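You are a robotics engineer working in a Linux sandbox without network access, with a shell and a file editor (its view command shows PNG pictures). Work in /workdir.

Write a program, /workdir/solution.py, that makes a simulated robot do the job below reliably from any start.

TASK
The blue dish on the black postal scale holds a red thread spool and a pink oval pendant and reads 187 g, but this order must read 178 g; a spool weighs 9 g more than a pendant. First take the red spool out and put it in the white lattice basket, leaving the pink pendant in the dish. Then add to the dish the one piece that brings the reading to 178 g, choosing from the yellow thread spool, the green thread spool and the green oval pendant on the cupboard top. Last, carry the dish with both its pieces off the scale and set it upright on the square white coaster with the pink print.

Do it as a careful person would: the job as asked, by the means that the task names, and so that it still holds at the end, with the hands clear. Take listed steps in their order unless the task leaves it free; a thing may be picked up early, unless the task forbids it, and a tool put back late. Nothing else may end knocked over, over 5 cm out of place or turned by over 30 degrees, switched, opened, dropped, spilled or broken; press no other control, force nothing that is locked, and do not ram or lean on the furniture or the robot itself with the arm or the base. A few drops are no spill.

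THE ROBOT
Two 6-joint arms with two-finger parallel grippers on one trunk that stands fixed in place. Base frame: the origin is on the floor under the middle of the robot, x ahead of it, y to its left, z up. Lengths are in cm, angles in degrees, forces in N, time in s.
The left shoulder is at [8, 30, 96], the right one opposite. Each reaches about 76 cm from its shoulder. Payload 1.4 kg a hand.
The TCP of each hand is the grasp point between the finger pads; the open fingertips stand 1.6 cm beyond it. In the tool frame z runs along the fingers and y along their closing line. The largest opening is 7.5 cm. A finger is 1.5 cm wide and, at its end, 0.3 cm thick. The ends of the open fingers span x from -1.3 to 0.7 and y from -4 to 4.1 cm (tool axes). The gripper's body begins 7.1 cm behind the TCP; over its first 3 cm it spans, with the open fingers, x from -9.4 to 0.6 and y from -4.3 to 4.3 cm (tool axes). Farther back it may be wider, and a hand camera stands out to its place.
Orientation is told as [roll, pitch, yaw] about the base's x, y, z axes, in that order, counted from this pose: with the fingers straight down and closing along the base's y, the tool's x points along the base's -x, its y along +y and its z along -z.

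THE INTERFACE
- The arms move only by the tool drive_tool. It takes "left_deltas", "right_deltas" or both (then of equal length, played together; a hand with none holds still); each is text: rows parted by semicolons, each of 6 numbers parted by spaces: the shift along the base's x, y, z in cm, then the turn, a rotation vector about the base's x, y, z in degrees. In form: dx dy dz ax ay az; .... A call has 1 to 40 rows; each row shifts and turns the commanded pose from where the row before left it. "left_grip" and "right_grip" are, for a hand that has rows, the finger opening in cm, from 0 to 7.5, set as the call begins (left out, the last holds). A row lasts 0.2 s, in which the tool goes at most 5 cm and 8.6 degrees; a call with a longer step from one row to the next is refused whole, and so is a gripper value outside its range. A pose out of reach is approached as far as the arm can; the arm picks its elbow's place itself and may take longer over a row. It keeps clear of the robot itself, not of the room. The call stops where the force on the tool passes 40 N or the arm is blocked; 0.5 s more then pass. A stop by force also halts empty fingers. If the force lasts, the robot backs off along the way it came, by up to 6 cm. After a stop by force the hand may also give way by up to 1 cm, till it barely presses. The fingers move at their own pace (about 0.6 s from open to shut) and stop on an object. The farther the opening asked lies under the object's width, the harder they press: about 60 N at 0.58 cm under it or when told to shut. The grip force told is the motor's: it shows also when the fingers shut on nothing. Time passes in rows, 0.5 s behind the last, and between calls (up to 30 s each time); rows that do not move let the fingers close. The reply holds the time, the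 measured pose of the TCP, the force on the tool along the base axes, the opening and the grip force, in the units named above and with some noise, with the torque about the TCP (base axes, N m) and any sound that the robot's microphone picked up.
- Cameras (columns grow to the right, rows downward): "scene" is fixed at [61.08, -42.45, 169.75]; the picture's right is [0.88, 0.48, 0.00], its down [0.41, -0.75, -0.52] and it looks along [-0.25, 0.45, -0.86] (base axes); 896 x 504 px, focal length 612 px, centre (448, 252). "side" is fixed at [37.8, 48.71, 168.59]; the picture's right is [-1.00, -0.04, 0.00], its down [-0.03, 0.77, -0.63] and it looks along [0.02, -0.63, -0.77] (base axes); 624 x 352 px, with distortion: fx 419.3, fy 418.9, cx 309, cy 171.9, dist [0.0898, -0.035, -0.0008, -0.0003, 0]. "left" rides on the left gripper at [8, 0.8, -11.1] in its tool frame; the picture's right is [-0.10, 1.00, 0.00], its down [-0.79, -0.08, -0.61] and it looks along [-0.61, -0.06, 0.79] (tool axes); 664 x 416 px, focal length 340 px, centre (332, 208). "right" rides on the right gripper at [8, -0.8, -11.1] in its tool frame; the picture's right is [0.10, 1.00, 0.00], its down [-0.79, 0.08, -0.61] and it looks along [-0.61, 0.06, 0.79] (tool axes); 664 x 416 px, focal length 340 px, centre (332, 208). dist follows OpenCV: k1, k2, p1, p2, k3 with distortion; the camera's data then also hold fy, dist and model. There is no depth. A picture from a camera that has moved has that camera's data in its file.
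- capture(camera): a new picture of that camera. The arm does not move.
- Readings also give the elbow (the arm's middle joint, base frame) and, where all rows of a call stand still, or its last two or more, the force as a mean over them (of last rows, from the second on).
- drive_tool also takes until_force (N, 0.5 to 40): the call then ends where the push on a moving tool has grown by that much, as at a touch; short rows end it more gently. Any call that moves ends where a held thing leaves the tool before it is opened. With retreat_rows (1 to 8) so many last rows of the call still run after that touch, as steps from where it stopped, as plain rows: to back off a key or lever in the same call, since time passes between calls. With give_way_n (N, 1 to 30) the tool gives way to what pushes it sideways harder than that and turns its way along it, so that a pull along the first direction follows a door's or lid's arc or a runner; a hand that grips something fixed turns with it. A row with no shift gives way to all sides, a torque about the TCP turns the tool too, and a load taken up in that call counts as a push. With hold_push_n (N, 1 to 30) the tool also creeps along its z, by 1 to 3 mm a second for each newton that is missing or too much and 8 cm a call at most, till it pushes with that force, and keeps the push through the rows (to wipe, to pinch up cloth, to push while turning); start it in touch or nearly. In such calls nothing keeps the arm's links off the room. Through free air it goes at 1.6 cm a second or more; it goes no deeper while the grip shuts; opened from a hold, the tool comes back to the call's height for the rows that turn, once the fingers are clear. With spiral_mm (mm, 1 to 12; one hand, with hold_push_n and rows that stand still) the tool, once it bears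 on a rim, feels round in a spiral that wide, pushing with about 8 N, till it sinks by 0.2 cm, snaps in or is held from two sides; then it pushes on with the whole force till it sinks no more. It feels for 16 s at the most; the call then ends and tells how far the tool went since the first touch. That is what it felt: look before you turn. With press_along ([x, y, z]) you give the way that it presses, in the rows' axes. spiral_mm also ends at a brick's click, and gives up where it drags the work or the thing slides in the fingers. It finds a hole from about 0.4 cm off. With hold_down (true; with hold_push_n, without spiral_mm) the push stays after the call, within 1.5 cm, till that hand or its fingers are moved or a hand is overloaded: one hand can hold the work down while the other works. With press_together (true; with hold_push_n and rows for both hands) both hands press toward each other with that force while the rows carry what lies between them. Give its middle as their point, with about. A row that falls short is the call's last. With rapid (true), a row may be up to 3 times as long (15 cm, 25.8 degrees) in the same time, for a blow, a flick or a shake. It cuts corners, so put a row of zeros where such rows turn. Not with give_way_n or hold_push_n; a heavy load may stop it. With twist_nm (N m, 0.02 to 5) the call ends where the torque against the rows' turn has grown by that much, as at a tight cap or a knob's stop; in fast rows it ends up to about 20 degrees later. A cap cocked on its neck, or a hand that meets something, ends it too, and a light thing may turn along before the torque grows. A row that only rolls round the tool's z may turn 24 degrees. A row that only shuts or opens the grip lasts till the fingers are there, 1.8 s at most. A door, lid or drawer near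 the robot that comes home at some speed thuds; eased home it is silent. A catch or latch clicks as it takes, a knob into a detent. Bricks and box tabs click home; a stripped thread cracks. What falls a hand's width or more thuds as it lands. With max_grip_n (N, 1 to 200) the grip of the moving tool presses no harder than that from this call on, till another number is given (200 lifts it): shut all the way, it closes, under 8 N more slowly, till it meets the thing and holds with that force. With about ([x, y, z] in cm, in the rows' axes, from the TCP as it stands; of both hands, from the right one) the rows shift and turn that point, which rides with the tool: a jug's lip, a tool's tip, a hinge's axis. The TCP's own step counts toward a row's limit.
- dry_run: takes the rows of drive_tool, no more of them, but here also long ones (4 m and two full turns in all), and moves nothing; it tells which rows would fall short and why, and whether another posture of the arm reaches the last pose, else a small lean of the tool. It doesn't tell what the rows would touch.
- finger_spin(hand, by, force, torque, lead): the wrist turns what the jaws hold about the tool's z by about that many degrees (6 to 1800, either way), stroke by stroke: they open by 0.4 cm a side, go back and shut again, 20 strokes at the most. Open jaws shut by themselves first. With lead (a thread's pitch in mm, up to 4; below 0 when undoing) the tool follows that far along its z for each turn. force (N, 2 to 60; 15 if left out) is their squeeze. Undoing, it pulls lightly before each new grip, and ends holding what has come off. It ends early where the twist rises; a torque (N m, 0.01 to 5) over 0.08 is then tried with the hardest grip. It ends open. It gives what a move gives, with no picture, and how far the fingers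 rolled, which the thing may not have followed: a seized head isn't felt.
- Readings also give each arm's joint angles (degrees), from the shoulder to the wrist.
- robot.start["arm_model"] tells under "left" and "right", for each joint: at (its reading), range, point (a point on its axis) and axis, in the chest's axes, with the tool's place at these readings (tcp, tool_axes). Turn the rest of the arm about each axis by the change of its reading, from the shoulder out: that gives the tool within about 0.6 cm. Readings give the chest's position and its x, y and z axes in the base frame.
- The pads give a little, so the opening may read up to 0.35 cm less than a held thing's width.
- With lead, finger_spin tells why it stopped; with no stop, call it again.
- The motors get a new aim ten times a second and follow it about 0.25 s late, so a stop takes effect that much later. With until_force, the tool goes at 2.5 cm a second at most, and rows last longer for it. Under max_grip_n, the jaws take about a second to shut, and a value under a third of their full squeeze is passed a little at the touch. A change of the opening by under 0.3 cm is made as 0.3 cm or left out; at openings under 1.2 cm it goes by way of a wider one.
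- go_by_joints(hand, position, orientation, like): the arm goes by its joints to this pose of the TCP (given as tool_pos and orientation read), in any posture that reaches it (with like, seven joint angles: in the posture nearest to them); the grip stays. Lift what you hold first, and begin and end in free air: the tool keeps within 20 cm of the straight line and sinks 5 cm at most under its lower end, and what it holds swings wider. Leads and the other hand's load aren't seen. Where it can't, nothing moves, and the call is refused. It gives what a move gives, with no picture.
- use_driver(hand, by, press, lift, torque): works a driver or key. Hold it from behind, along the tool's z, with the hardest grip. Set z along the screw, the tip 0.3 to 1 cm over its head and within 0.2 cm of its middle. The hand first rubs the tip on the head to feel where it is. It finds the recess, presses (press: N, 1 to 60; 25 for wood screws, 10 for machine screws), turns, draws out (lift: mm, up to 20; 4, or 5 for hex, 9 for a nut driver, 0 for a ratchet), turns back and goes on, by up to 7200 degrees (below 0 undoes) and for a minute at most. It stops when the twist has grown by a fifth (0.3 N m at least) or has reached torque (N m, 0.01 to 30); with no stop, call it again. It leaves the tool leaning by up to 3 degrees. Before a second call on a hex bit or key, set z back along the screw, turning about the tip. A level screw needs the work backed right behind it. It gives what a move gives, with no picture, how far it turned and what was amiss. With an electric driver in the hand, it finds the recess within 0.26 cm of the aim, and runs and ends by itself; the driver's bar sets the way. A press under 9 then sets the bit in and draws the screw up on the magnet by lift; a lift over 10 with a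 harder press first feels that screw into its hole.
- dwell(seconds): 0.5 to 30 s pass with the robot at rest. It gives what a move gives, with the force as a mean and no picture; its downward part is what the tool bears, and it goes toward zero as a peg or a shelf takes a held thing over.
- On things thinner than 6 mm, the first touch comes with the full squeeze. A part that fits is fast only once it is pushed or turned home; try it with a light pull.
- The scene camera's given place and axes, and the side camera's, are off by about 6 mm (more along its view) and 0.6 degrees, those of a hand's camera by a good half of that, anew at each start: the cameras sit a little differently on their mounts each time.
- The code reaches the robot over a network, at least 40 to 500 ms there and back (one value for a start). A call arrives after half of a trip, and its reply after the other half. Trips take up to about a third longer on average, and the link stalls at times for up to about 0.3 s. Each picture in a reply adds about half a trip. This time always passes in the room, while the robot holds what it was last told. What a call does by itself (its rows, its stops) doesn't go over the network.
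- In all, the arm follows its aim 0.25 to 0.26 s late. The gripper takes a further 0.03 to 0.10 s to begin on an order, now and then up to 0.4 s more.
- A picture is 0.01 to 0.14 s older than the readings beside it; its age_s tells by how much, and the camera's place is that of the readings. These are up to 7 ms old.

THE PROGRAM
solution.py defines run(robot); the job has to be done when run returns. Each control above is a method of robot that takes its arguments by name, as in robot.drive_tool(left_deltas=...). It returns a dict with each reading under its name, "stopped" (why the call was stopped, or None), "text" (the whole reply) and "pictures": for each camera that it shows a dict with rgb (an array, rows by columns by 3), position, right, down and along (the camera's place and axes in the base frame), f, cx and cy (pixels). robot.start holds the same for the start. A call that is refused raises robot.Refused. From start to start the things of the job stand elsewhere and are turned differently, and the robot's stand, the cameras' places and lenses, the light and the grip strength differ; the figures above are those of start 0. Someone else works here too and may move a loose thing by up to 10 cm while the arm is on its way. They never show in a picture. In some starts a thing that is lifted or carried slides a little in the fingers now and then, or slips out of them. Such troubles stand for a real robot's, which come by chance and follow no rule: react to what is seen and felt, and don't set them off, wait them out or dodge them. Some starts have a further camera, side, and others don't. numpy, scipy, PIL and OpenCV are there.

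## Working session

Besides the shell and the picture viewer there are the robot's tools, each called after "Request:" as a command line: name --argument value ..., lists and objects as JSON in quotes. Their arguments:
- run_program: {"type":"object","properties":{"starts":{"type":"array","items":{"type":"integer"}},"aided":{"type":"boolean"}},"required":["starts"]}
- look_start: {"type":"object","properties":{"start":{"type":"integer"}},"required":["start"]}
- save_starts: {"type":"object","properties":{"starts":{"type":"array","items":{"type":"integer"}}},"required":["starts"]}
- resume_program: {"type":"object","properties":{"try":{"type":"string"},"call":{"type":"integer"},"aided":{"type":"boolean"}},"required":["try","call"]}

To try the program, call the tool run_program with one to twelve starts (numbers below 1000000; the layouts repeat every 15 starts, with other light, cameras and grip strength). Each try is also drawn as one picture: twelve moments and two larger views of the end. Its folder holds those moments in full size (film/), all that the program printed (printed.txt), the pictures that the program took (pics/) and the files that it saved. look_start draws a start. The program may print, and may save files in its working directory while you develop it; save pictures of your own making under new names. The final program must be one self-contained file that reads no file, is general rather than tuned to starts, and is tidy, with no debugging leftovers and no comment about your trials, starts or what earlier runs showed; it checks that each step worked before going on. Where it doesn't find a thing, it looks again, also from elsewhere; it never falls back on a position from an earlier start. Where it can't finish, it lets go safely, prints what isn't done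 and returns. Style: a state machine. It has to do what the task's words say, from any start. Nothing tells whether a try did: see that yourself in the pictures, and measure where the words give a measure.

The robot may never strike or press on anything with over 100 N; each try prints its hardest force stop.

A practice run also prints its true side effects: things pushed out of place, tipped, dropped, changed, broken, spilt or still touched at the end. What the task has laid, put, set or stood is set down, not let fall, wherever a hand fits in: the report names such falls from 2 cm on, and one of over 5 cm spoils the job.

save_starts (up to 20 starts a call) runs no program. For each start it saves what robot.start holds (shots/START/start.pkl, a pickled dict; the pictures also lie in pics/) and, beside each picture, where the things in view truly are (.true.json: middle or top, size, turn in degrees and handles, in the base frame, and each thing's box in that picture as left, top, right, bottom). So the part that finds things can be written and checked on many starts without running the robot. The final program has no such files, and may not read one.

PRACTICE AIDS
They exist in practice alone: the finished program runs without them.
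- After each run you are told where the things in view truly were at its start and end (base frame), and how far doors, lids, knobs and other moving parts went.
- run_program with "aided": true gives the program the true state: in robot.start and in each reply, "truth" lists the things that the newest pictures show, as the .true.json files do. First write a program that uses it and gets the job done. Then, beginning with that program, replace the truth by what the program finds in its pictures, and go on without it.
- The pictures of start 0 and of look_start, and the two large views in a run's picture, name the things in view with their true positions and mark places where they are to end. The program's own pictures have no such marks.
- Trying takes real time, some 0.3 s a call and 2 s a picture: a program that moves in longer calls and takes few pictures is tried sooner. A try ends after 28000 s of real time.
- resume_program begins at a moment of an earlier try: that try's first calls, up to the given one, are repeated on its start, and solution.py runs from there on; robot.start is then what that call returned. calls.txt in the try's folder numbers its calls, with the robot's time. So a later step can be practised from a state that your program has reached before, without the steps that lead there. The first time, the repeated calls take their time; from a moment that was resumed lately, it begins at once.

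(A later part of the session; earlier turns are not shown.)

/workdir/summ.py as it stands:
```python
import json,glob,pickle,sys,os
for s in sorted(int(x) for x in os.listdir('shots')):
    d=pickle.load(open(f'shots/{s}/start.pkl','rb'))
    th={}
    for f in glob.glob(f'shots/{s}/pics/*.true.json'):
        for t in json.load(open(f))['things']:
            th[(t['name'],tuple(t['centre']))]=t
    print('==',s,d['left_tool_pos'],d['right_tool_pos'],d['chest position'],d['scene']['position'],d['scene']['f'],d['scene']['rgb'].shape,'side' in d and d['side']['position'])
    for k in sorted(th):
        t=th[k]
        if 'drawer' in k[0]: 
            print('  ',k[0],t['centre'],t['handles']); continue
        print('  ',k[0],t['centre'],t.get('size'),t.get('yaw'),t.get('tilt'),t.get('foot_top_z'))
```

```bash
cd /workdir; sed -i "s/d\['scene'\]/d['pictures']['scene']/g; s/'side' in d and d\['side'\]/'side' in d['pictures'] and d['pictures']['side']/" summ.py; python3 summ.py | head -330
```

```text
== 0 [39.9, 30.07, 88.63] [30.65, -29.79, 88.47] [-0.0, 0.01, 96.0] [ 61.08 -42.45 169.75] 612.3 (504, 896, 3) [ 37.8   48.71 168.59]
   blue bead dish [52.6, -1.0, 89.3] [12.4, 12.1, 5.1] -90.0 0 [86.8, 91.9]
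   charms drawer [76.2, 31.0, 94.3] [[68.0, 31.0, 94.0]]
   desk lamp [58.9, -39.0, 107.8] [17.0, 37.4, 45.6] -90.0 0 [85.0, 130.6]
   green resin pendant [39.7, 12.0, 85.4] [4.5, 3.4, 0.9] 100.0 0 [84.9, 85.8]
   pink inked coaster [60.9, 17.8, 85.2] [9.5, 9.5, 0.4] -80.0 0 [85.0, 85.4]
   pink paper tape [47.8, -23.5, 86.0] [4.8, 4.8, 1.5] -141.0 0 [85.3, 86.8]
   pink resin pendant [54.1, -0.7, 87.6] [4.5, 3.4, 0.9] -87.0 0 [87.1, 88.0]
   postal scale [50.8, -1.0, 85.9] [17.0, 22.0, 1.8] -90.0 0 [85.0, 86.8]
   postal scale tare button [42.2, -6.5, 86.9] None None None None
   purple paper tape [45.8, -17.7, 86.8] [4.8, 4.8, 3.0] -141.0 0 [85.3, 88.3]
   sponge [65.0, -25.0, 86.6] None None None None
   tags drawer [76.2, 31.0, 87.4] [[68.0, 31.0, 87.1]]
   thread spool [41.0, 23.0, 87.1] [2.8, 2.8, 4.3] -90.0 0 [85.0, 89.3]
   thread spool [52.2, -2.8, 89.3] [2.8, 2.8, 4.3] -94.0 0 [87.2, 91.5]
   thread spool [59.0, 31.0, 87.1] [2.8, 2.8, 4.3] -90.0 0 [85.0, 89.3]
   white basket [47.0, -21.0, 88.0] [12.5, 8.5, 6.0] -90.0 0 [85.0, 91.0]
== 1 [39.42, 29.93, 88.76] [39.64, -30.15, 88.45] [-0.01, -0.01, 96.0] [ 81.04  34.11 167.86] 531.3 (504, 896, 3) [ 12.21  34.37 167.87]
   blue bead dish [57.6, -1.0, 89.3] [12.4, 12.1, 5.1] -90.0 0 [86.8, 91.9]
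   desk lamp [63.9, -39.0, 107.8] [17.0, 37.4, 45.6] -90.0 0 [85.0, 130.6]
   desk lamp switch [71.1, -43.7, 87.2] None None None None
   green resin pendant [47.6, 13.5, 85.4] [4.5, 3.4, 0.9] -34.0 0 [84.9, 85.8]
   pink inked coaster [65.6, 15.4, 85.2] [9.5, 9.5, 0.4] -85.0 0 [85.0, 85.4]
   pink paper tape [52.8, -23.5, 86.0] [4.8, 4.8, 1.5] -141.0 0 [85.3, 86.8]
   pink resin pendant [59.1, -0.7, 87.6] [4.5, 3.4, 0.9] -87.0 0 [87.1, 88.0]
   postal scale [55.8, -1.0, 85.9] [17.0, 22.0, 1.8] -90.0 0 [85.0, 86.8]
   postal scale tare button [47.2, -6.5, 86.9] None None None None
   purple paper tape [50.8, -17.7, 86.8] [4.8, 4.8, 3.0] -141.0 0 [85.3, 88.3]
   sponge [70.0, -25.0, 86.6] None None None None
   tags drawer [81.2, 31.0, 87.4] [[73.0, 31.0, 87.1]]
   thread spool [46.0, 23.0, 87.1] [2.8, 2.8, 4.3] -90.0 0 [85.0, 89.3]
   thread spool [57.2, -2.8, 89.3] [2.8, 2.8, 4.3] -94.0 0 [87.2, 91.5]
   thread spool [64.0, 31.0, 87.1] [2.8, 2.8, 4.3] -90.0 0 [85.0, 89.3]
   white basket [52.0, -21.0, 88.0] [12.5, 8.5, 6.0] -90.0 0 [85.0, 91.0]
== 2 [39.85, 30.0, 88.51] [39.85, -30.08, 87.6] [0.0, 0.0, 96.01] [ 24.31  80.4  187.33] 692.4 (504, 896, 3) [ 70.22  45.65 162.44]
   blue bead dish [52.6, 4.0, 89.3] [12.4, 12.1, 5.1] -90.0 0 [86.8, 91.9]
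   desk lamp [58.9, -34.0, 107.8] [17.0, 37.4, 45.6] -90.0 0 [85.0, 130.6]
   desk lamp switch [66.1, -38.7, 87.2] None None None None
   erasers drawer [76.2, 25.7, 87.4] [[68.0, 25.7, 87.1]]
   green resin pendant [38.3, 19.4, 85.4] [4.5, 3.4, 0.9] 48.0 0 [84.9, 85.8]
   pink inked coaster [53.4, 22.1, 85.2] [9.5, 9.5, 0.4] 61.0 0 [85.0, 85.4]
   pink paper tape [47.8, -18.5, 86.0] [4.8, 4.8, 1.5] -141.0 0 [85.3, 86.8]
   pink resin pendant [54.1, 4.3, 87.6] [4.5, 3.4, 0.9] -87.0 0 [87.1, 88.0]
   postal scale [50.8, 4.0, 85.9] [17.0, 22.0, 1.8] -90.0 0 [85.0, 86.8]
   postal scale tare button [42.2, -1.5, 86.9] None None None None
   purple paper tape [45.8, -12.7, 86.8] [4.8, 4.8, 3.0] -141.0 0 [85.3, 88.3]
   sponge [65.0, -20.0, 86.6] None None None None
   thread spool [41.0, 28.0, 87.1] [2.8, 2.8, 4.3] -90.0 0 [85.0, 89.3]
   thread spool [52.2, 2.2, 89.3] [2.8, 2.8, 4.3] -94.0 0 [87.2, 91.5]
   thread spool [59.0, 36.0, 87.1] [2.8, 2.8, 4.3] -90.0 0 [85.0, 89.3]
   white basket [47.0, -16.0, 88.0] [12.5, 8.5, 6.0] -90.0 0 [85.0, 91.0]
== 3 [39.7, 30.01, 88.51] [39.78, -29.94, 88.43] [0.01, -0.0, 95.99] [ 78.18  51.39 155.9 ] 560.9 (504, 896, 3) [ 19.1 117.4 203.1]
   blue bead dish [57.6, -6.0, 89.3] [12.4, 12.1, 5.1] -90.0 0 [86.8, 91.9]
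   desk lamp [63.9, -44.0, 107.8] [17.0, 37.4, 45.6] -90.0 0 [85.0, 130.6]
   desk lamp switch [71.1, -48.7, 87.2] None None None None
   green resin pendant [44.4, 8.8, 85.4] [4.5, 3.4, 0.9] -55.0 0 [84.9, 85.8]
   pink inked coaster [62.3, 14.4, 85.2] [9.5, 9.5, 0.4] 161.0 0 [85.0, 85.4]
   pink paper tape [52.8, -28.5, 86.0] [4.8, 4.8, 1.5] -141.0 0 [85.3, 86.8]
   pink resin pendant [59.1, -5.7, 87.6] [4.5, 3.4, 0.9] -87.0 0 [87.1, 88.0]
   postal scale [55.8, -6.0, 85.9] [17.0, 22.0, 1.8] -90.0 0 [85.0, 86.8]
   postal scale tare button [47.2, -11.5, 86.9] None None None None
   purple paper tape [50.8, -22.7, 86.8] [4.8, 4.8, 3.0] -141.0 0 [85.3, 88.3]
   resin lamp start key [66.8, 56.0, 94.0] None None None None
   sponge [70.0, -30.0, 86.6] None None None None
   thread spool [46.0, 18.0, 87.1] [2.8, 2.8, 4.3] -90.0 0 [85.0, 89.3]
   thread spool [57.2, -7.8, 89.3] [2.8, 2.8, 4.3] -94.0 0 [87.2, 91.5]
   thread spool [64.0, 26.0, 87.1] [2.8, 2.8, 4.3] -90.0 0 [85.0, 89.3]
   white basket [52.0, -26.0, 88.0] [12.5, 8.5, 6.0] -90.0 0 [85.0, 91.0]
== 4 [39.95, 30.04, 88.51] [30.62, -29.84, 88.41] [-0.01, 0.0, 96.02] [ 64.52 -50.22 164.02] 580.0 (504, 896, 3) [ 50.54  53.59 164.06]
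   blue bead dish [52.6, -6.0, 89.3] [12.4, 12.1, 5.1] -90.0 0 [86.8, 91.9]
   desk lamp [58.9, -44.0, 107.8] [17.0, 37.4, 45.6] -90.0 0 [85.0, 130.6]
   green resin pendant [37.2, 6.9, 85.4] [4.5, 3.4, 0.9] -147.0 0 [84.9, 85.8]
   pink inked coaster [54.0, 16.4, 85.2] [9.5, 9.5, 0.4] 171.0 0 [85.0, 85.4]
   pink paper tape [47.8, -28.5, 86.0] [4.8, 4.8, 1.5] -141.0 0 [85.3, 86.8]
   pink resin pendant [54.1, -5.7, 87.6] [4.5, 3.4, 0.9] -87.0 0 [87.1, 88.0]
   postal scale [50.8, -6.0, 85.9] [17.0, 22.0, 1.8] -90.0 0 [85.0, 86.8]
   postal scale tare button [42.2, -11.5, 86.9] None None None None
   purple paper tape [45.8, -22.7, 86.8] [4.8, 4.8, 3.0] -141.0 0 [85.3, 88.3]
   resin lamp start key [61.8, 56.0, 94.0] None None None None
   sponge [65.0, -30.0, 86.6] None None None None
   tags drawer [76.2, 26.0, 87.4] [[68.0, 26.0, 87.1]]
   thread spool [41.0, 18.0, 87.1] [2.8, 2.8, 4.3] -90.0 0 [85.0, 89.3]
   thread spool [52.2, -7.8, 89.3] [2.8, 2.8, 4.3] -94.0 0 [87.2, 91.5]
   thread spool [59.0, 26.0, 87.1] [2.8, 2.8, 4.3] -90.0 0 [85.0, 89.3]
   white basket [47.0, -26.0, 88.0] [12.5, 8.5, 6.0] -90.0 0 [85.0, 91.0]
== 5 [39.29, 30.15, 89.19] [30.56, -29.98, 88.44] [0.0, -0.0, 96.01] [  6.68 -38.85 169.74] 692.4 (504, 896, 3) [ 55.76  39.15 169.71]
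   blue bead dish [47.6, 4.0, 89.3] [12.4, 12.1, 5.1] -90.0 0 [86.8, 91.9]
   desk lamp [53.9, -34.0, 107.8] [17.0, 37.4, 45.6] -90.0 0 [85.0, 130.6]
   desk lamp switch [61.1, -38.7, 87.2] None None None None
   erasers drawer [71.2, 25.7, 87.4] [[63.0, 25.7, 87.1]]
   green resin pendant [33.4, 19.1, 85.4] [4.5, 3.4, 0.9] -39.0 0 [84.9, 85.8]
   pink inked coaster [49.1, 20.5, 85.2] [9.5, 9.5, 0.4] 94.0 0 [85.0, 85.4]
   pink paper tape [42.8, -18.5, 86.0] [4.8, 4.8, 1.5] -141.0 0 [85.3, 86.8]
   pink resin pendant [49.1, 4.3, 87.6] [4.5, 3.4, 0.9] -87.0 0 [87.1, 88.0]
   postal scale [45.8, 4.0, 85.9] [17.0, 22.0, 1.8] -90.0 0 [85.0, 86.8]
   postal scale tare button [37.2, -1.5, 86.9] None None None None
   purple paper tape [40.8, -12.7, 86.8] [4.8, 4.8, 3.0] -141.0 0 [85.3, 88.3]
   sponge [60.0, -20.0, 86.6] None None None None
   thread spool [36.0, 28.0, 87.1] [2.8, 2.8, 4.3] -90.0 0 [85.0, 89.3]
   thread spool [47.2, 2.2, 89.3] [2.8, 2.8, 4.3] -94.0 0 [87.2, 91.5]
   thread spool [54.0, 36.0, 87.1] [2.8, 2.8, 4.3] -90.0 0 [85.0, 89.3]
   white basket [42.0, -16.0, 88.0] [12.5, 8.5, 6.0] -90.0 0 [85.0, 91.0]
== 6 [39.96, 30.03, 88.59] [30.6, -30.05, 88.46] [-0.01, -0.02, 95.99] [ 57.62  45.98 168.13] 528.5 (504, 896, 3) [ 22.31 -46.04 168.13]
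   blue bead dish [52.6, -1.0, 89.3] [12.4, 12.1, 5.1] -90.0 0 [86.8, 91.9]
   charms drawer [76.2, 31.0, 94.3] [[68.0, 31.0, 94.0]]
   desk lamp [58.9, -39.0, 107.8] [17.0, 37.4, 45.6] -90.0 0 [85.0, 130.6]
   green resin pendant [41.1, 14.6, 85.4] [4.5, 3.4, 0.9] 38.0 0 [84.9, 85.8]
   pink inked coaster [58.8, 17.2, 85.2] [9.5, 9.5, 0.4] 98.0 0 [85.0, 85.4]
   pink paper tape [47.8, -23.5, 86.0] [4.8, 4.8, 1.5] -141.0 0 [85.3, 86.8]
   pink resin pendant [54.1, -0.7, 87.6] [4.5, 3.4, 0.9] -87.0 0 [87.1, 88.0]
   postal scale [50.8, -1.0, 85.9] [17.0, 22.0, 1.8] -90.0 0 [85.0, 86.8]
   postal scale tare button [42.2, -6.5, 86.9] None None None None
   purple paper tape [45.8, -17.7, 86.8] [4.8, 4.8, 3.0] -141.0 0 [85.3, 88.3]
   sponge [65.0, -25.0, 86.6] None None None None
   tags drawer [76.2, 31.0, 87.4] [[68.0, 31.0, 87.1]]
   thread spool [41.0, 23.0, 87.1] [2.8, 2.8, 4.3] -90.0 0 [85.0, 89.3]
   thread spool [52.2, -2.8, 89.3] [2.8, 2.8, 4.3] -94.0 0 [87.2, 91.5]
   thread spool [59.0, 31.0, 87.1] [2.8, 2.8, 4.3] -90.0 0 [85.0, 89.3]
   white basket [47.0, -21.0, 88.0] [12.5, 8.5, 6.0] -90.0 0 [85.0, 91.0]
== 7 [39.43, 29.9, 89.02] [30.6, -29.75, 88.45] [0.0, -0.0, 96.0] [ 68.03  56.41 156.07] 536.9 (504, 896, 3) [  1.17 -45.36 156.04]
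   blue bead dish [52.6, -6.0, 89.3] [12.4, 12.1, 5.1] -90.0 0 [86.8, 91.9]
   desk lamp [58.9, -44.0, 107.8] [17.0, 37.4, 45.6] -90.0 0 [85.0, 130.6]
   green resin pendant [50.9, 7.8, 85.4] [4.5, 3.4, 0.9] -65.0 0 [84.9, 85.8]
   pink inked coaster [60.9, 15.5, 85.2] [9.5, 9.5, 0.4] -121.0 0 [85.0, 85.4]
   pink paper tape [47.8, -28.5, 86.0] [4.8, 4.8, 1.5] -141.0 0 [85.3, 86.8]
   pink resin pendant [54.1, -5.7, 87.6] [4.5, 3.4, 0.9] -87.0 0 [87.1, 88.0]
   postal scale [50.8, -6.0, 85.9] [17.0, 22.0, 1.8] -90.0 0 [85.0, 86.8]
   postal scale tare button [42.2, -11.5, 86.9] None None None None
   purple paper tape [45.8, -22.7, 86.8] [4.8, 4.8, 3.0] -141.0 0 [85.3, 88.3]
   sponge [65.0, -30.0, 86.6] None None None None
   tags drawer [76.2, 26.0, 87.4] [[68.0, 26.0, 87.1]]
   thread drawer [76.2, 36.3, 87.4] [[68.0, 36.3, 87.1]]
   thread spool [41.0, 18.0, 87.1] [2.8, 2.8, 4.3] -90.0 0 [85.0, 89.3]
   thread spool [52.2, -7.8, 89.3] [2.8, 2.8, 4.3] -94.0 0 [87.2, 91.5]
   thread spool [59.0, 26.0, 87.1] [2.8, 2.8, 4.3] -90.0 0 [85.0, 89.3]
   white basket [47.0, -26.0, 88.0] [12.5, 8.5, 6.0] -90.0 0 [85.0, 91.0]
== 9 [39.91, 30.2, 88.5] [39.78, -30.08, 88.46] [-0.0, -0.01, 96.0] [ 67.58  60.91 153.21] 537.4 (504, 896, 3) [ -9.75 109.79 197.94]
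   blue bead dish [57.6, -6.0, 89.3] [12.4, 12.1, 5.1] -90.0 0 [86.8, 91.9]
   desk lamp [63.9, -44.0, 107.8] [17.0, 37.4, 45.6] -90.0 0 [85.0, 130.6]
   desk lamp switch [71.1, -48.7, 87.2] None None None None
   green resin pendant [50.3, 7.5, 85.4] [4.5, 3.4, 0.9] 33.0 0 [84.9, 85.8]
   pink inked coaster [65.2, 15.9, 85.2] [9.5, 9.5, 0.4] -25.0 0 [85.0, 85.4]
   pink paper tape [52.8, -28.5, 86.0] [4.8, 4.8, 1.5] -141.0 0 [85.3, 86.8]
   pink resin pendant [59.1, -5.7, 87.6] [4.5, 3.4, 0.9] -87.0 0 [87.1, 88.0]
   postal scale [55.8, -6.0, 85.9] [17.0, 22.0, 1.8] -90.0 0 [85.0, 86.8]
   postal scale tare button [47.2, -11.5, 86.9] None None None None
   purple paper tape [50.8, -22.7, 86.8] [4.8, 4.8, 3.0] -141.0 0 [85.3, 88.3]
   resin lamp start key [66.8, 56.0, 94.0] None None None None
   sponge [70.0, -30.0, 86.6] None None None None
   thread spool [46.0, 18.0, 87.1] [2.8, 2.8, 4.3] -90.0 0 [85.0, 89.3]
   thread spool [57.2, -7.8, 89.3] [2.8, 2.8, 4.3] -94.0 0 [87.2, 91.5]
   thread spool [64.0, 26.0, 87.1] [2.8, 2.8, 4.3] -90.0 0 [85.0, 89.3]
   white basket [52.0, -26.0, 88.0] [12.5, 8.5, 6.0] -90.0 0 [85.0, 91.0]
== 10 [39.74, 30.29, 88.41] [30.54, -30.11, 88.46] [0.0, -0.0, 96.0] [  2.47  53.63 199.8 ] 692.4 (504, 896, 3) [ 19.97 -40.9  171.31]
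   blue bead dish [52.6, -1.0, 89.3] [12.4, 12.1, 5.1] -90.0 0 [86.8, 91.9]
   charms drawer [76.2, 31.0, 94.3] [[68.0, 31.0, 94.0]]
   desk lamp [58.9, -39.0, 107.8] [17.0, 37.4, 45.6] -90.0 0 [85.0, 130.6]
   green resin pendant [48.4, 13.4, 85.4] [4.5, 3.4, 0.9] -21.0 0 [84.9, 85.8]
   pink inked coaster [58.9, 16.2, 85.2] [9.5, 9.5, 0.4] -154.0 0 [85.0, 85.4]
   pink paper tape [47.8, -23.5, 86.0] [4.8, 4.8, 1.5] -141.0 0 [85.3, 86.8]
   pink resin pendant [54.1, -0.7, 87.6] [4.5, 3.4, 0.9] -87.0 0 [87.1, 88.0]
   postal scale [50.8, -1.0, 85.9] [17.0, 22.0, 1.8] -90.0 0 [85.0, 86.8]
   postal scale tare button [42.2, -6.5, 86.9] None None None None
   purple paper tape [45.8, -17.7, 86.8] [4.8, 4.8, 3.0] -141.0 0 [85.3, 88.3]
   sponge [65.0, -25.0, 86.6] None None None None
   tags drawer [76.2, 31.0, 87.4] [[68.0, 31.0, 87.1]]
   thread spool [41.0, 23.0, 87.1] [2.8, 2.8, 4.3] -90.0 0 [85.0, 89.3]
   thread spool [52.2, -2.8, 89.3] [2.8, 2.8, 4.3] -94.0 0 [87.2, 91.5]
   thread spool [59.0, 31.0, 87.1] [2.8, 2.8, 4.3] -90.0 0 [85.0, 89.3]
   white basket [47.0, -21.0, 88.0] [12.5, 8.5, 6.0] -90.0 0 [85.0, 91.0]
== 11 [39.76, 30.0, 88.56] [30.62, -30.03, 88.48] [0.01, -0.0, 96.0] [ 73.03  43.45 165.09] 520.3 (504, 896, 3) [ 69.79 -45.8  165.07]
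   blue bead dish [52.6, -1.0, 89.3] [12.4, 12.1, 5.1] -90.0 0 [86.8, 91.9]
   charms drawer [76.2, 31.0, 94.3] [[68.0, 31.0, 94.0]]
   desk lamp [58.9, -39.0, 107.8] [17.0, 37.4, 45.6] -90.0 0 [85.0, 130.6]
   green resin pendant [44.6, 12.9, 85.4] [4.5, 3.4, 0.9] -15.0 0 [84.9, 85.8]
   pink inked coaster [57.3, 20.9, 85.2] [9.5, 9.5, 0.4] 134.0 0 [85.0, 85.4]
   pink paper tape [47.8, -23.5, 86.0] [4.8, 4.8, 1.5] -141.0 0 [85.3, 86.8]
   pink resin pendant [54.1, -0.7, 87.6] [4.5, 3.4, 0.9] -87.0 0 [87.1, 88.0]
   postal scale [50.8, -1.0, 85.9] [17.0, 22.0, 1.8] -90.0 0 [85.0, 86.8]
   postal scale tare button [42.2, -6.5, 86.9] None None None None
   purple paper tape [45.8, -17.7, 86.8] [4.8, 4.8, 3.0] -141.0 0 [85.3, 88.3]
   sponge [65.0, -25.0, 86.6] None None None None
   tags drawer [76.2, 31.0, 87.4] [[68.0, 31.0, 87.1]]
   thread spool [41.0, 23.0, 87.1] [2.8, 2.8, 4.3] -90.0 0 [85.0, 89.3]
   thread spool [52.2, -2.8, 89.3] [2.8, 2.8, 4.3] -94.0 0 [87.2, 91.5]
   thread spool [59.0, 31.0, 87.1] [2.8, 2.8, 4.3] -90.0 0 [85.0, 89.3]
   white basket [47.0, -21.0, 88.0] [12.5, 8.5, 6.0] -90.0 0 [85.0, 91.0]
== 12 [39.41, 30.29, 88.93] [30.64, -30.24, 88.45] [-0.03, -0.0, 96.0] [ 38.57  91.51 174.66] 692.4 (504, 896, 3) [ 38.26 163.16 229.12]
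   blue bead dish [52.6, -1.0, 89.3] [12.4, 12.1, 5.1] -90.0 0 [86.8, 91.9]
   charms drawer [76.2, 31.0, 94.3] [[68.0, 31.0, 94.0]]
   desk lamp [58.9, -39.0, 107.8] [17.0, 37.4, 45.6] -90.0 0 [85.0, 130.6]
   green resin pendant [40.2, 13.5, 85.4] [4.5, 3.4, 0.9] 173.0 0 [84.9, 85.8]
   pink inked coaster [56.2, 17.1, 85.2] [9.5, 9.5, 0.4] -161.0 0 [85.0, 85.4]
   pink paper tape [47.8, -23.5, 86.0] [4.8, 4.8, 1.5] -141.0 0 [85.3, 86.8]
   pink resin pendant [54.1, -0.7, 87.6] [4.5, 3.4, 0.9] -87.0 0 [87.1, 88.0]
   postal scale [50.8, -1.0, 85.9] [17.0, 22.0, 1.8] -90.0 0 [85.0, 86.8]
   postal scale tare button [42.2, -6.5, 86.9] None None None None
   purple paper tape [45.8, -17.7, 86.8] [4.8, 4.8, 3.0] -141.0 0 [85.3, 88.3]
   sponge [65.0, -25.0, 86.6] None None None None
   tags drawer [76.2, 31.0, 87.4] [[68.0, 31.0, 87.1]]
   thread spool [41.0, 23.0, 87.1] [2.8, 2.8, 4.3] -90.0 0 [85.0, 89.3]
   thread spool [52.2, -2.8, 89.3] [2.8, 2.8, 4.3] -94.0 0 [87.2, 91.5]
   thread spool [59.0, 31.0, 87.1] [2.8, 2.8, 4.3] -90.0 0 [85.0, 89.3]
   white basket [47.0, -21.0, 88.0] [12.5, 8.5, 6.0] -90.0 0 [85.0, 91.0]
== 13 [39.73, 30.16, 88.55] [30.73, -30.12, 88.46] [-0.02, -0.01, 95.98] [ 62.61  48.29 165.37] 510.0 (504, 896, 3) [ 76.7  -38.83 165.37]
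   blue bead dish [52.6, -1.0, 89.3] [12.4, 12.1, 5.1] -90.0 0 [86.8, 91.9]
   charms drawer [76.2, 31.0, 94.3] [[68.0, 31.0, 94.0]]
   desk lamp [58.9, -39.0, 107.8] [17.0, 37.4, 45.6] -90.0 0 [85.0, 130.6]
   green resin pendant [41.1, 14.1, 85.4] [4.5, 3.4, 0.9] 178.0 0 [84.9, 85.8]
   pink inked coaster [57.9, 20.2, 85.2] [9.5, 9.5, 0.4] -129.0 0 [85.0, 85.4]
   pink paper tape [47.8, -23.5, 86.0] [4.8, 4.8, 1.5] -141.0 0 [85.3, 86.8]
   pink resin pendant [54.1, -0.7, 87.6] [4.5, 3.4, 0.9] -87.0 0 [87.1, 88.0]
   postal scale [50.8, -1.0, 85.9] [17.0, 22.0, 1.8] -90.0 0 [85.0, 86.8]
   postal scale tare button [42.2, -6.5, 86.9] None None None None
   purple paper tape [45.8, -17.7, 86.8] [4.8, 4.8, 3.0] -141.0 0 [85.3, 88.3]
   sponge [65.0, -25.0, 86.6] None None None None
   tags drawer [76.2, 31.0, 87.4] [[68.0, 31.0, 87.1]]
   thread spool [41.0, 23.0, 87.1] [2.8, 2.8, 4.3] -90.0 0 [85.0, 89.3]
   thread spool [52.2, -2.8, 89.3] [2.8, 2.8, 4.3] -94.0 0 [87.2, 91.5]
   thread spool [59.0, 31.0, 87.1] [2.8, 2.8, 4.3] -90.0 0 [85.0, 89.3]
   white basket [47.0, -21.0, 88.0] [12.5, 8.5, 6.0] -90.0 0 [85.0, 91.0]
== 14 [39.79, 29.85, 88.64] [30.36, -30.22, 88.44] [0.02, 0.0, 96.01] [ 69.51 -38.2  166.76] 689.0 (504, 896, 3) [ 59.63  44.39 166.77]
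   blue bead dish [47.6, 4.0, 89.3] [12.4, 12.1, 5.1] -90.0 0 [86.8, 91.9]
   desk lamp [53.9, -34.0, 107.8] [17.0, 37.4, 45.6] -90.0 0 [85.0, 130.6]
   desk lamp switch [61.1, -38.7, 87.2] None None None None
   erasers drawer [71.2, 25.7, 87.4] [[63.0, 25.7, 87.1]]
   green resin pendant [43.3, 18.0, 85.4] [4.5, 3.4, 0.9] -53.0 0 [84.9, 85.8]
   pink inked coaster [51.7, 21.5, 85.2] [9.5, 9.5, 0.4] -95.0 0 [85.0, 85.4]
   pink paper tape [42.8, -18.5, 86.0] [4.8, 4.8, 1.5] -141.0 0 [85.3, 86.8]
   pink resin pendant [49.1, 4.3, 87.6] [4.5, 3.4, 0.9] -87.0 0 [87.1, 88.0]
   postal scale [45.8, 4.0, 85.9] [17.0, 22.0, 1.8] -90.0 0 [85.0, 86.8]
   postal scale tare button [37.2, -1.5, 86.9] None None None None
   purple paper tape [40.8, -12.7, 86.8] [4.8, 4.8, 3.0] -141.0 0 [85.3, 88.3]
   sponge [60.0, -20.0, 86.6] None None None None
   thread spool [36.0, 28.0, 87.1] [2.8, 2.8, 4.3] -90.0 0 [85.0, 89.3]
   thread spool [47.2, 2.2, 89.3] [2.8, 2.8, 4.3] -94.0 0 [87.2, 91.5]
   thread spool [54.0, 36.0, 87.1] [2.8, 2.8, 4.3] -90.0 0 [85.0, 89.3]
   white basket [42.0, -16.0, 88.0] [12.5, 8.5, 6.0] -90.0 0 [85.0, 91.0]
== 15 [39.92, 29.66, 88.56] [30.65, -30.22, 88.48] [-0.0, 0.01, 96.01] [ 73.65 -39.45 166.67] 619.0 (504, 896, 3) [ 63.96  45.11 166.68]
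   blue bead dish [52.6, -1.0, 89.3] [12.4, 12.1, 5.1] -90.0 0 [86.8, 91.9]
   charms drawer [76.2, 31.0, 94.3] [[68.0, 31.0, 94.0]]
   desk lamp [58.9, -39.0, 107.8] [17.0, 37.4, 45.6] -90.0 0 [85.0, 130.6]
   green resin pendant [39.7, 12.0, 85.4] [4.5, 3.4, 0.9] 100.0 0 [84.9, 85.8]
   pink inked coaster [60.9, 17.8, 85.2] [9.5, 9.5, 0.4] -80.0 0 [85.0, 85.4]
   pink paper tape [47.8, -23.5, 86.0] [4.8, 4.8, 1.5] -141.0 0 [85.3, 86.8]
   pink resin pendant [54.1, -0.7, 87.6] [4.5, 3.4, 0.9] -87.0 0 [87.1, 88.0]
   postal scale [50.8, -1.0, 85.9] [17.0, 22.0, 1.8] -90.0 0 [85.0, 86.8]
   postal scale tare button [42.2, -6.5, 86.9] None None None None
   purple paper tape [45.8, -17.7, 86.8] [4.8, 4.8, 3.0] -141.0 0 [85.3, 88.3]
   sponge [65.0, -25.0, 86.6] None None None None
   tags drawer [76.2, 31.0, 87.4] [[68.0, 31.0, 87.1]]
   thread spool [41.0, 23.0, 87.1] [2.8, 2.8, 4.3] -90.0 0 [85.0, 89.3]
   thread spool [52.2, -2.8, 89.3] [2.8, 2.8, 4.3] -94.0 0 [87.2, 91.5]
   thread spool [59.0, 31.0, 87.1] [2.8, 2.8, 4.3] -90.0 0 [85.0, 89.3]
   white basket [47.0, -21.0, 88.0] [12.5, 8.5, 6.0] -90.0 0 [85.0, 91.0]
== 16 [39.39, 30.08, 88.77] [39.7, -30.1, 88.46] [-0.0, 0.01, 95.99] [ 78.72  39.43 166.09] 536.6 (504, 896, 3) [ 70.57 -45.   166.06]
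   blue bead dish [57.6, -1.0, 89.3] [12.4, 12.1, 5.1] -90.0 0 [86.8, 91.9]
   desk lamp [63.9, -39.0, 107.8] [17.0, 37.4, 45.6] -90.0 0 [85.0, 130.6]
   desk lamp switch [71.1, -43.7, 87.2] None None None None
   green resin pendant [47.6, 13.5, 85.4] [4.5, 3.4, 0.9] -34.0 0 [84.9, 85.8]
   pink inked coaster [65.6, 15.4, 85.2] [9.5, 9.5, 0.4] -85.0 0 [85.0, 85.4]
   pink paper tape [52.8, -23.5, 86.0] [4.8, 4.8, 1.5] -141.0 0 [85.3, 86.8]
   pink resin pendant [59.1, -0.7, 87.6] [4.5, 3.4, 0.9] -87.0 0 [87.1, 88.0]
   postal scale [55.8, -1.0, 85.9] [17.0, 22.0, 1.8] -90.0 0 [85.0, 86.8]
   postal scale tare button [47.2, -6.5, 86.9] None None None None
   purple paper tape [50.8, -17.7, 86.8] [4.8, 4.8, 3.0] -141.0 0 [85.3, 88.3]
   resin lamp start key [66.8, 61.0, 94.0] None None None None
   sponge [70.0, -25.0, 86.6] None None None None
   thread spool [46.0, 23.0, 87.1] [2.8, 2.8, 4.3] -90.0 0 [85.0, 89.3]
   thread spool [57.2, -2.8, 89.3] [2.8, 2.8, 4.3] -94.0 0 [87.2, 91.5]
   thread spool [64.0, 31.0, 87.1] [2.8, 2.8, 4.3] -90.0 0 [85.0, 89.3]
   white basket [52.0, -21.0, 88.0] [12.5, 8.5, 6.0] -90.0 0 [85.0, 91.0]
== 17 [39.85, 30.03, 88.51] [39.91, -29.75, 87.57] [0.0, 0.0, 96.0] [ 71.14 -33.41 169.6 ] 615.9 (504, 896, 3) [ 70.08  34.76 169.6 ]
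   blue bead dish [52.6, 4.0, 89.3] [12.4, 12.1, 5.1] -90.0 0 [86.8, 91.9]
   desk lamp [58.9, -34.0, 107.8] [17.0, 37.4, 45.6] -90.0 0 [85.0, 130.6]
   desk lamp switch [66.1, -38.7, 87.2] None None None None
   erasers drawer [76.2, 25.7, 87.4] [[68.0, 25.7, 87.1]]
   green resin pendant [38.3, 19.4, 85.4] [4.5, 3.4, 0.9] 48.0 0 [84.9, 85.8]
   pink inked coaster [53.4, 22.1, 85.2] [9.5, 9.5, 0.4] 61.0 0 [85.0, 85.4]
   pink paper tape [47.8, -18.5, 86.0] [4.8, 4.8, 1.5] -141.0 0 [85.3, 86.8]
   pink resin pendant [54.1, 4.3, 87.6] [4.5, 3.4, 0.9] -87.0 0 [87.1, 88.0]
   postal scale [50.8, 4.0, 85.9] [17.0, 22.0, 1.8] -90.0 0 [85.0, 86.8]
   postal scale tare button [42.2, -1.5, 86.9] None None None None
   purple paper tape [45.8, -12.7, 86.8] [4.8, 4.8, 3.0] -141.0 0 [85.3, 88.3]
   sponge [65.0, -20.0, 86.6] None None None None
   thread spool [41.0, 28.0, 87.1] [2.8, 2.8, 4.3] -90.0 0 [85.0, 89.3]
   thread spool [52.2, 2.2, 89.3] [2.8, 2.8, 4.3] -94.0 0 [87.2, 91.5]
   thread spool [59.0, 36.0, 87.1] [2.8, 2.8, 4.3] -90.0 0 [85.0, 89.3]
   white basket [47.0, -16.0, 88.0] [12.5, 8.5, 6.0] -90.0 0 [85.0, 91.0]
== 18 [39.71, 29.98, 88.51] [39.79, -29.73, 88.43] [-0.0, -0.01, 96.0] [ 78.55 -43.48 164.45] 580.9 (504, 896, 3) [ 69.51  47.16 164.48]
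   blue bead dish [57.6, -6.0, 89.3] [12.4, 12.1, 5.1] -90.0 0 [86.8, 91.9]
   desk lamp [63.9, -44.0, 107.8] [17.0, 37.4, 45.6] -90.0 0 [85.0, 130.6]
   desk lamp switch [71.1, -48.7, 87.2] None None None None
   green resin pendant [44.4, 8.8, 85.4] [4.5, 3.4, 0.9] -55.0 0 [84.9, 85.8]
   pink inked coaster [62.3, 14.4, 85.2] [9.5, 9.5, 0.4] 161.0 0 [85.0, 85.4]
   pink paper tape [52.8, -28.5, 86.0] [4.8, 4.8, 1.5] -141.0 0 [85.3, 86.8]
   pink resin pendant [59.1, -5.7, 87.6] [4.5, 3.4, 0.9] -87.0 0 [87.1, 88.0]
   postal scale [55.8, -6.0, 85.9] [17.0, 22.0, 1.8] -90.0 0 [85.0, 86.8]
   postal scale tare button [47.2, -11.5, 86.9] None None None None
   purple paper tape [50.8, -22.7, 86.8] [4.8, 4.8, 3.0] -141.0 0 [85.3, 88.3]
   resin lamp start key [66.8, 56.0, 94.0] None None None None
   sponge [70.0, -30.0, 86.6] None None None None
   thread spool [46.0, 18.0, 87.1] [2.8, 2.8, 4.3] -90.0 0 [85.0, 89.3]
   thread spool [57.2, -7.8, 89.3] [2.8, 2.8, 4.3] -94.0 0 [87.2, 91.5]
   thread spool [64.0, 26.0, 87.1] [2.8, 2.8, 4.3] -90.0 0 [85.0, 89.3]
   white basket [52.0, -26.0, 88.0] [12.5, 8.5, 6.0] -90.0 0 [85.0, 91.0]
== 19 [39.95, 30.03, 88.53] [30.67, -30.07, 88.45] [-0.02, -0.01, 96.0] [ 74.11  43.55 162.  ] 557.4 (504, 896, 3) [ -2.02 -45.92 161.99]
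   blue bead dish [52.6, -6.0, 89.3] [12.4, 12.1, 5.1] -90.0 0 [86.8, 91.9]
   desk lamp [58.9, -44.0, 107.8] [17.0, 37.4, 45.6] -90.0 0 [85.0, 130.6]
   green resin pendant [37.2, 6.9, 85.4] [4.5, 3.4, 0.9] -147.0 0 [84.9, 85.8]
   pink inked coaster [54.0, 16.4, 85.2] [9.5, 9.5, 0.4] 171.0 0 [85.0, 85.4]
   pink paper tape [47.8, -28.5, 86.0] [4.8, 4.8, 1.5] -141.0 0 [85.3, 86.8]
   pink resin pendant [54.1, -5.7, 87.6] [4.5, 3.4, 0.9] -87.0 0 [87.1, 88.0]
   postal scale [50.8, -6.0, 85.9] [17.0, 22.0, 1.8] -90.0 0 [85.0, 86.8]
   postal scale tare button [42.2, -11.5, 86.9] None None None None
   purple paper tape [45.8, -22.7, 86.8] [4.8, 4.8, 3.0] -141.0 0 [85.3, 88.3]
   sponge [65.0, -30.0, 86.6] None None None None
   tags drawer [76.2, 26.0, 87.4] [[68.0, 26.0, 87.1]]
   thread drawer [76.2, 36.3, 87.4] [[68.0, 36.3, 87.1]]
   thread spool [41.0, 18.0, 87.1] [2.8, 2.8, 4.3] -90.0 0 [85.0, 89.3]
   thread spool [52.2, -7.8, 89.3] [2.8, 2.8, 4.3] -94.0 0 [87.2, 91.5]
   thread spool [59.0, 26.0, 87.1] [2.8, 2.8, 4.3] -90.0 0 [85.0, 89.3]
   white basket [47.0, -26.0, 88.0] [12.5, 8.5, 6.0] -90.0 0 [85.0, 91.0]
```

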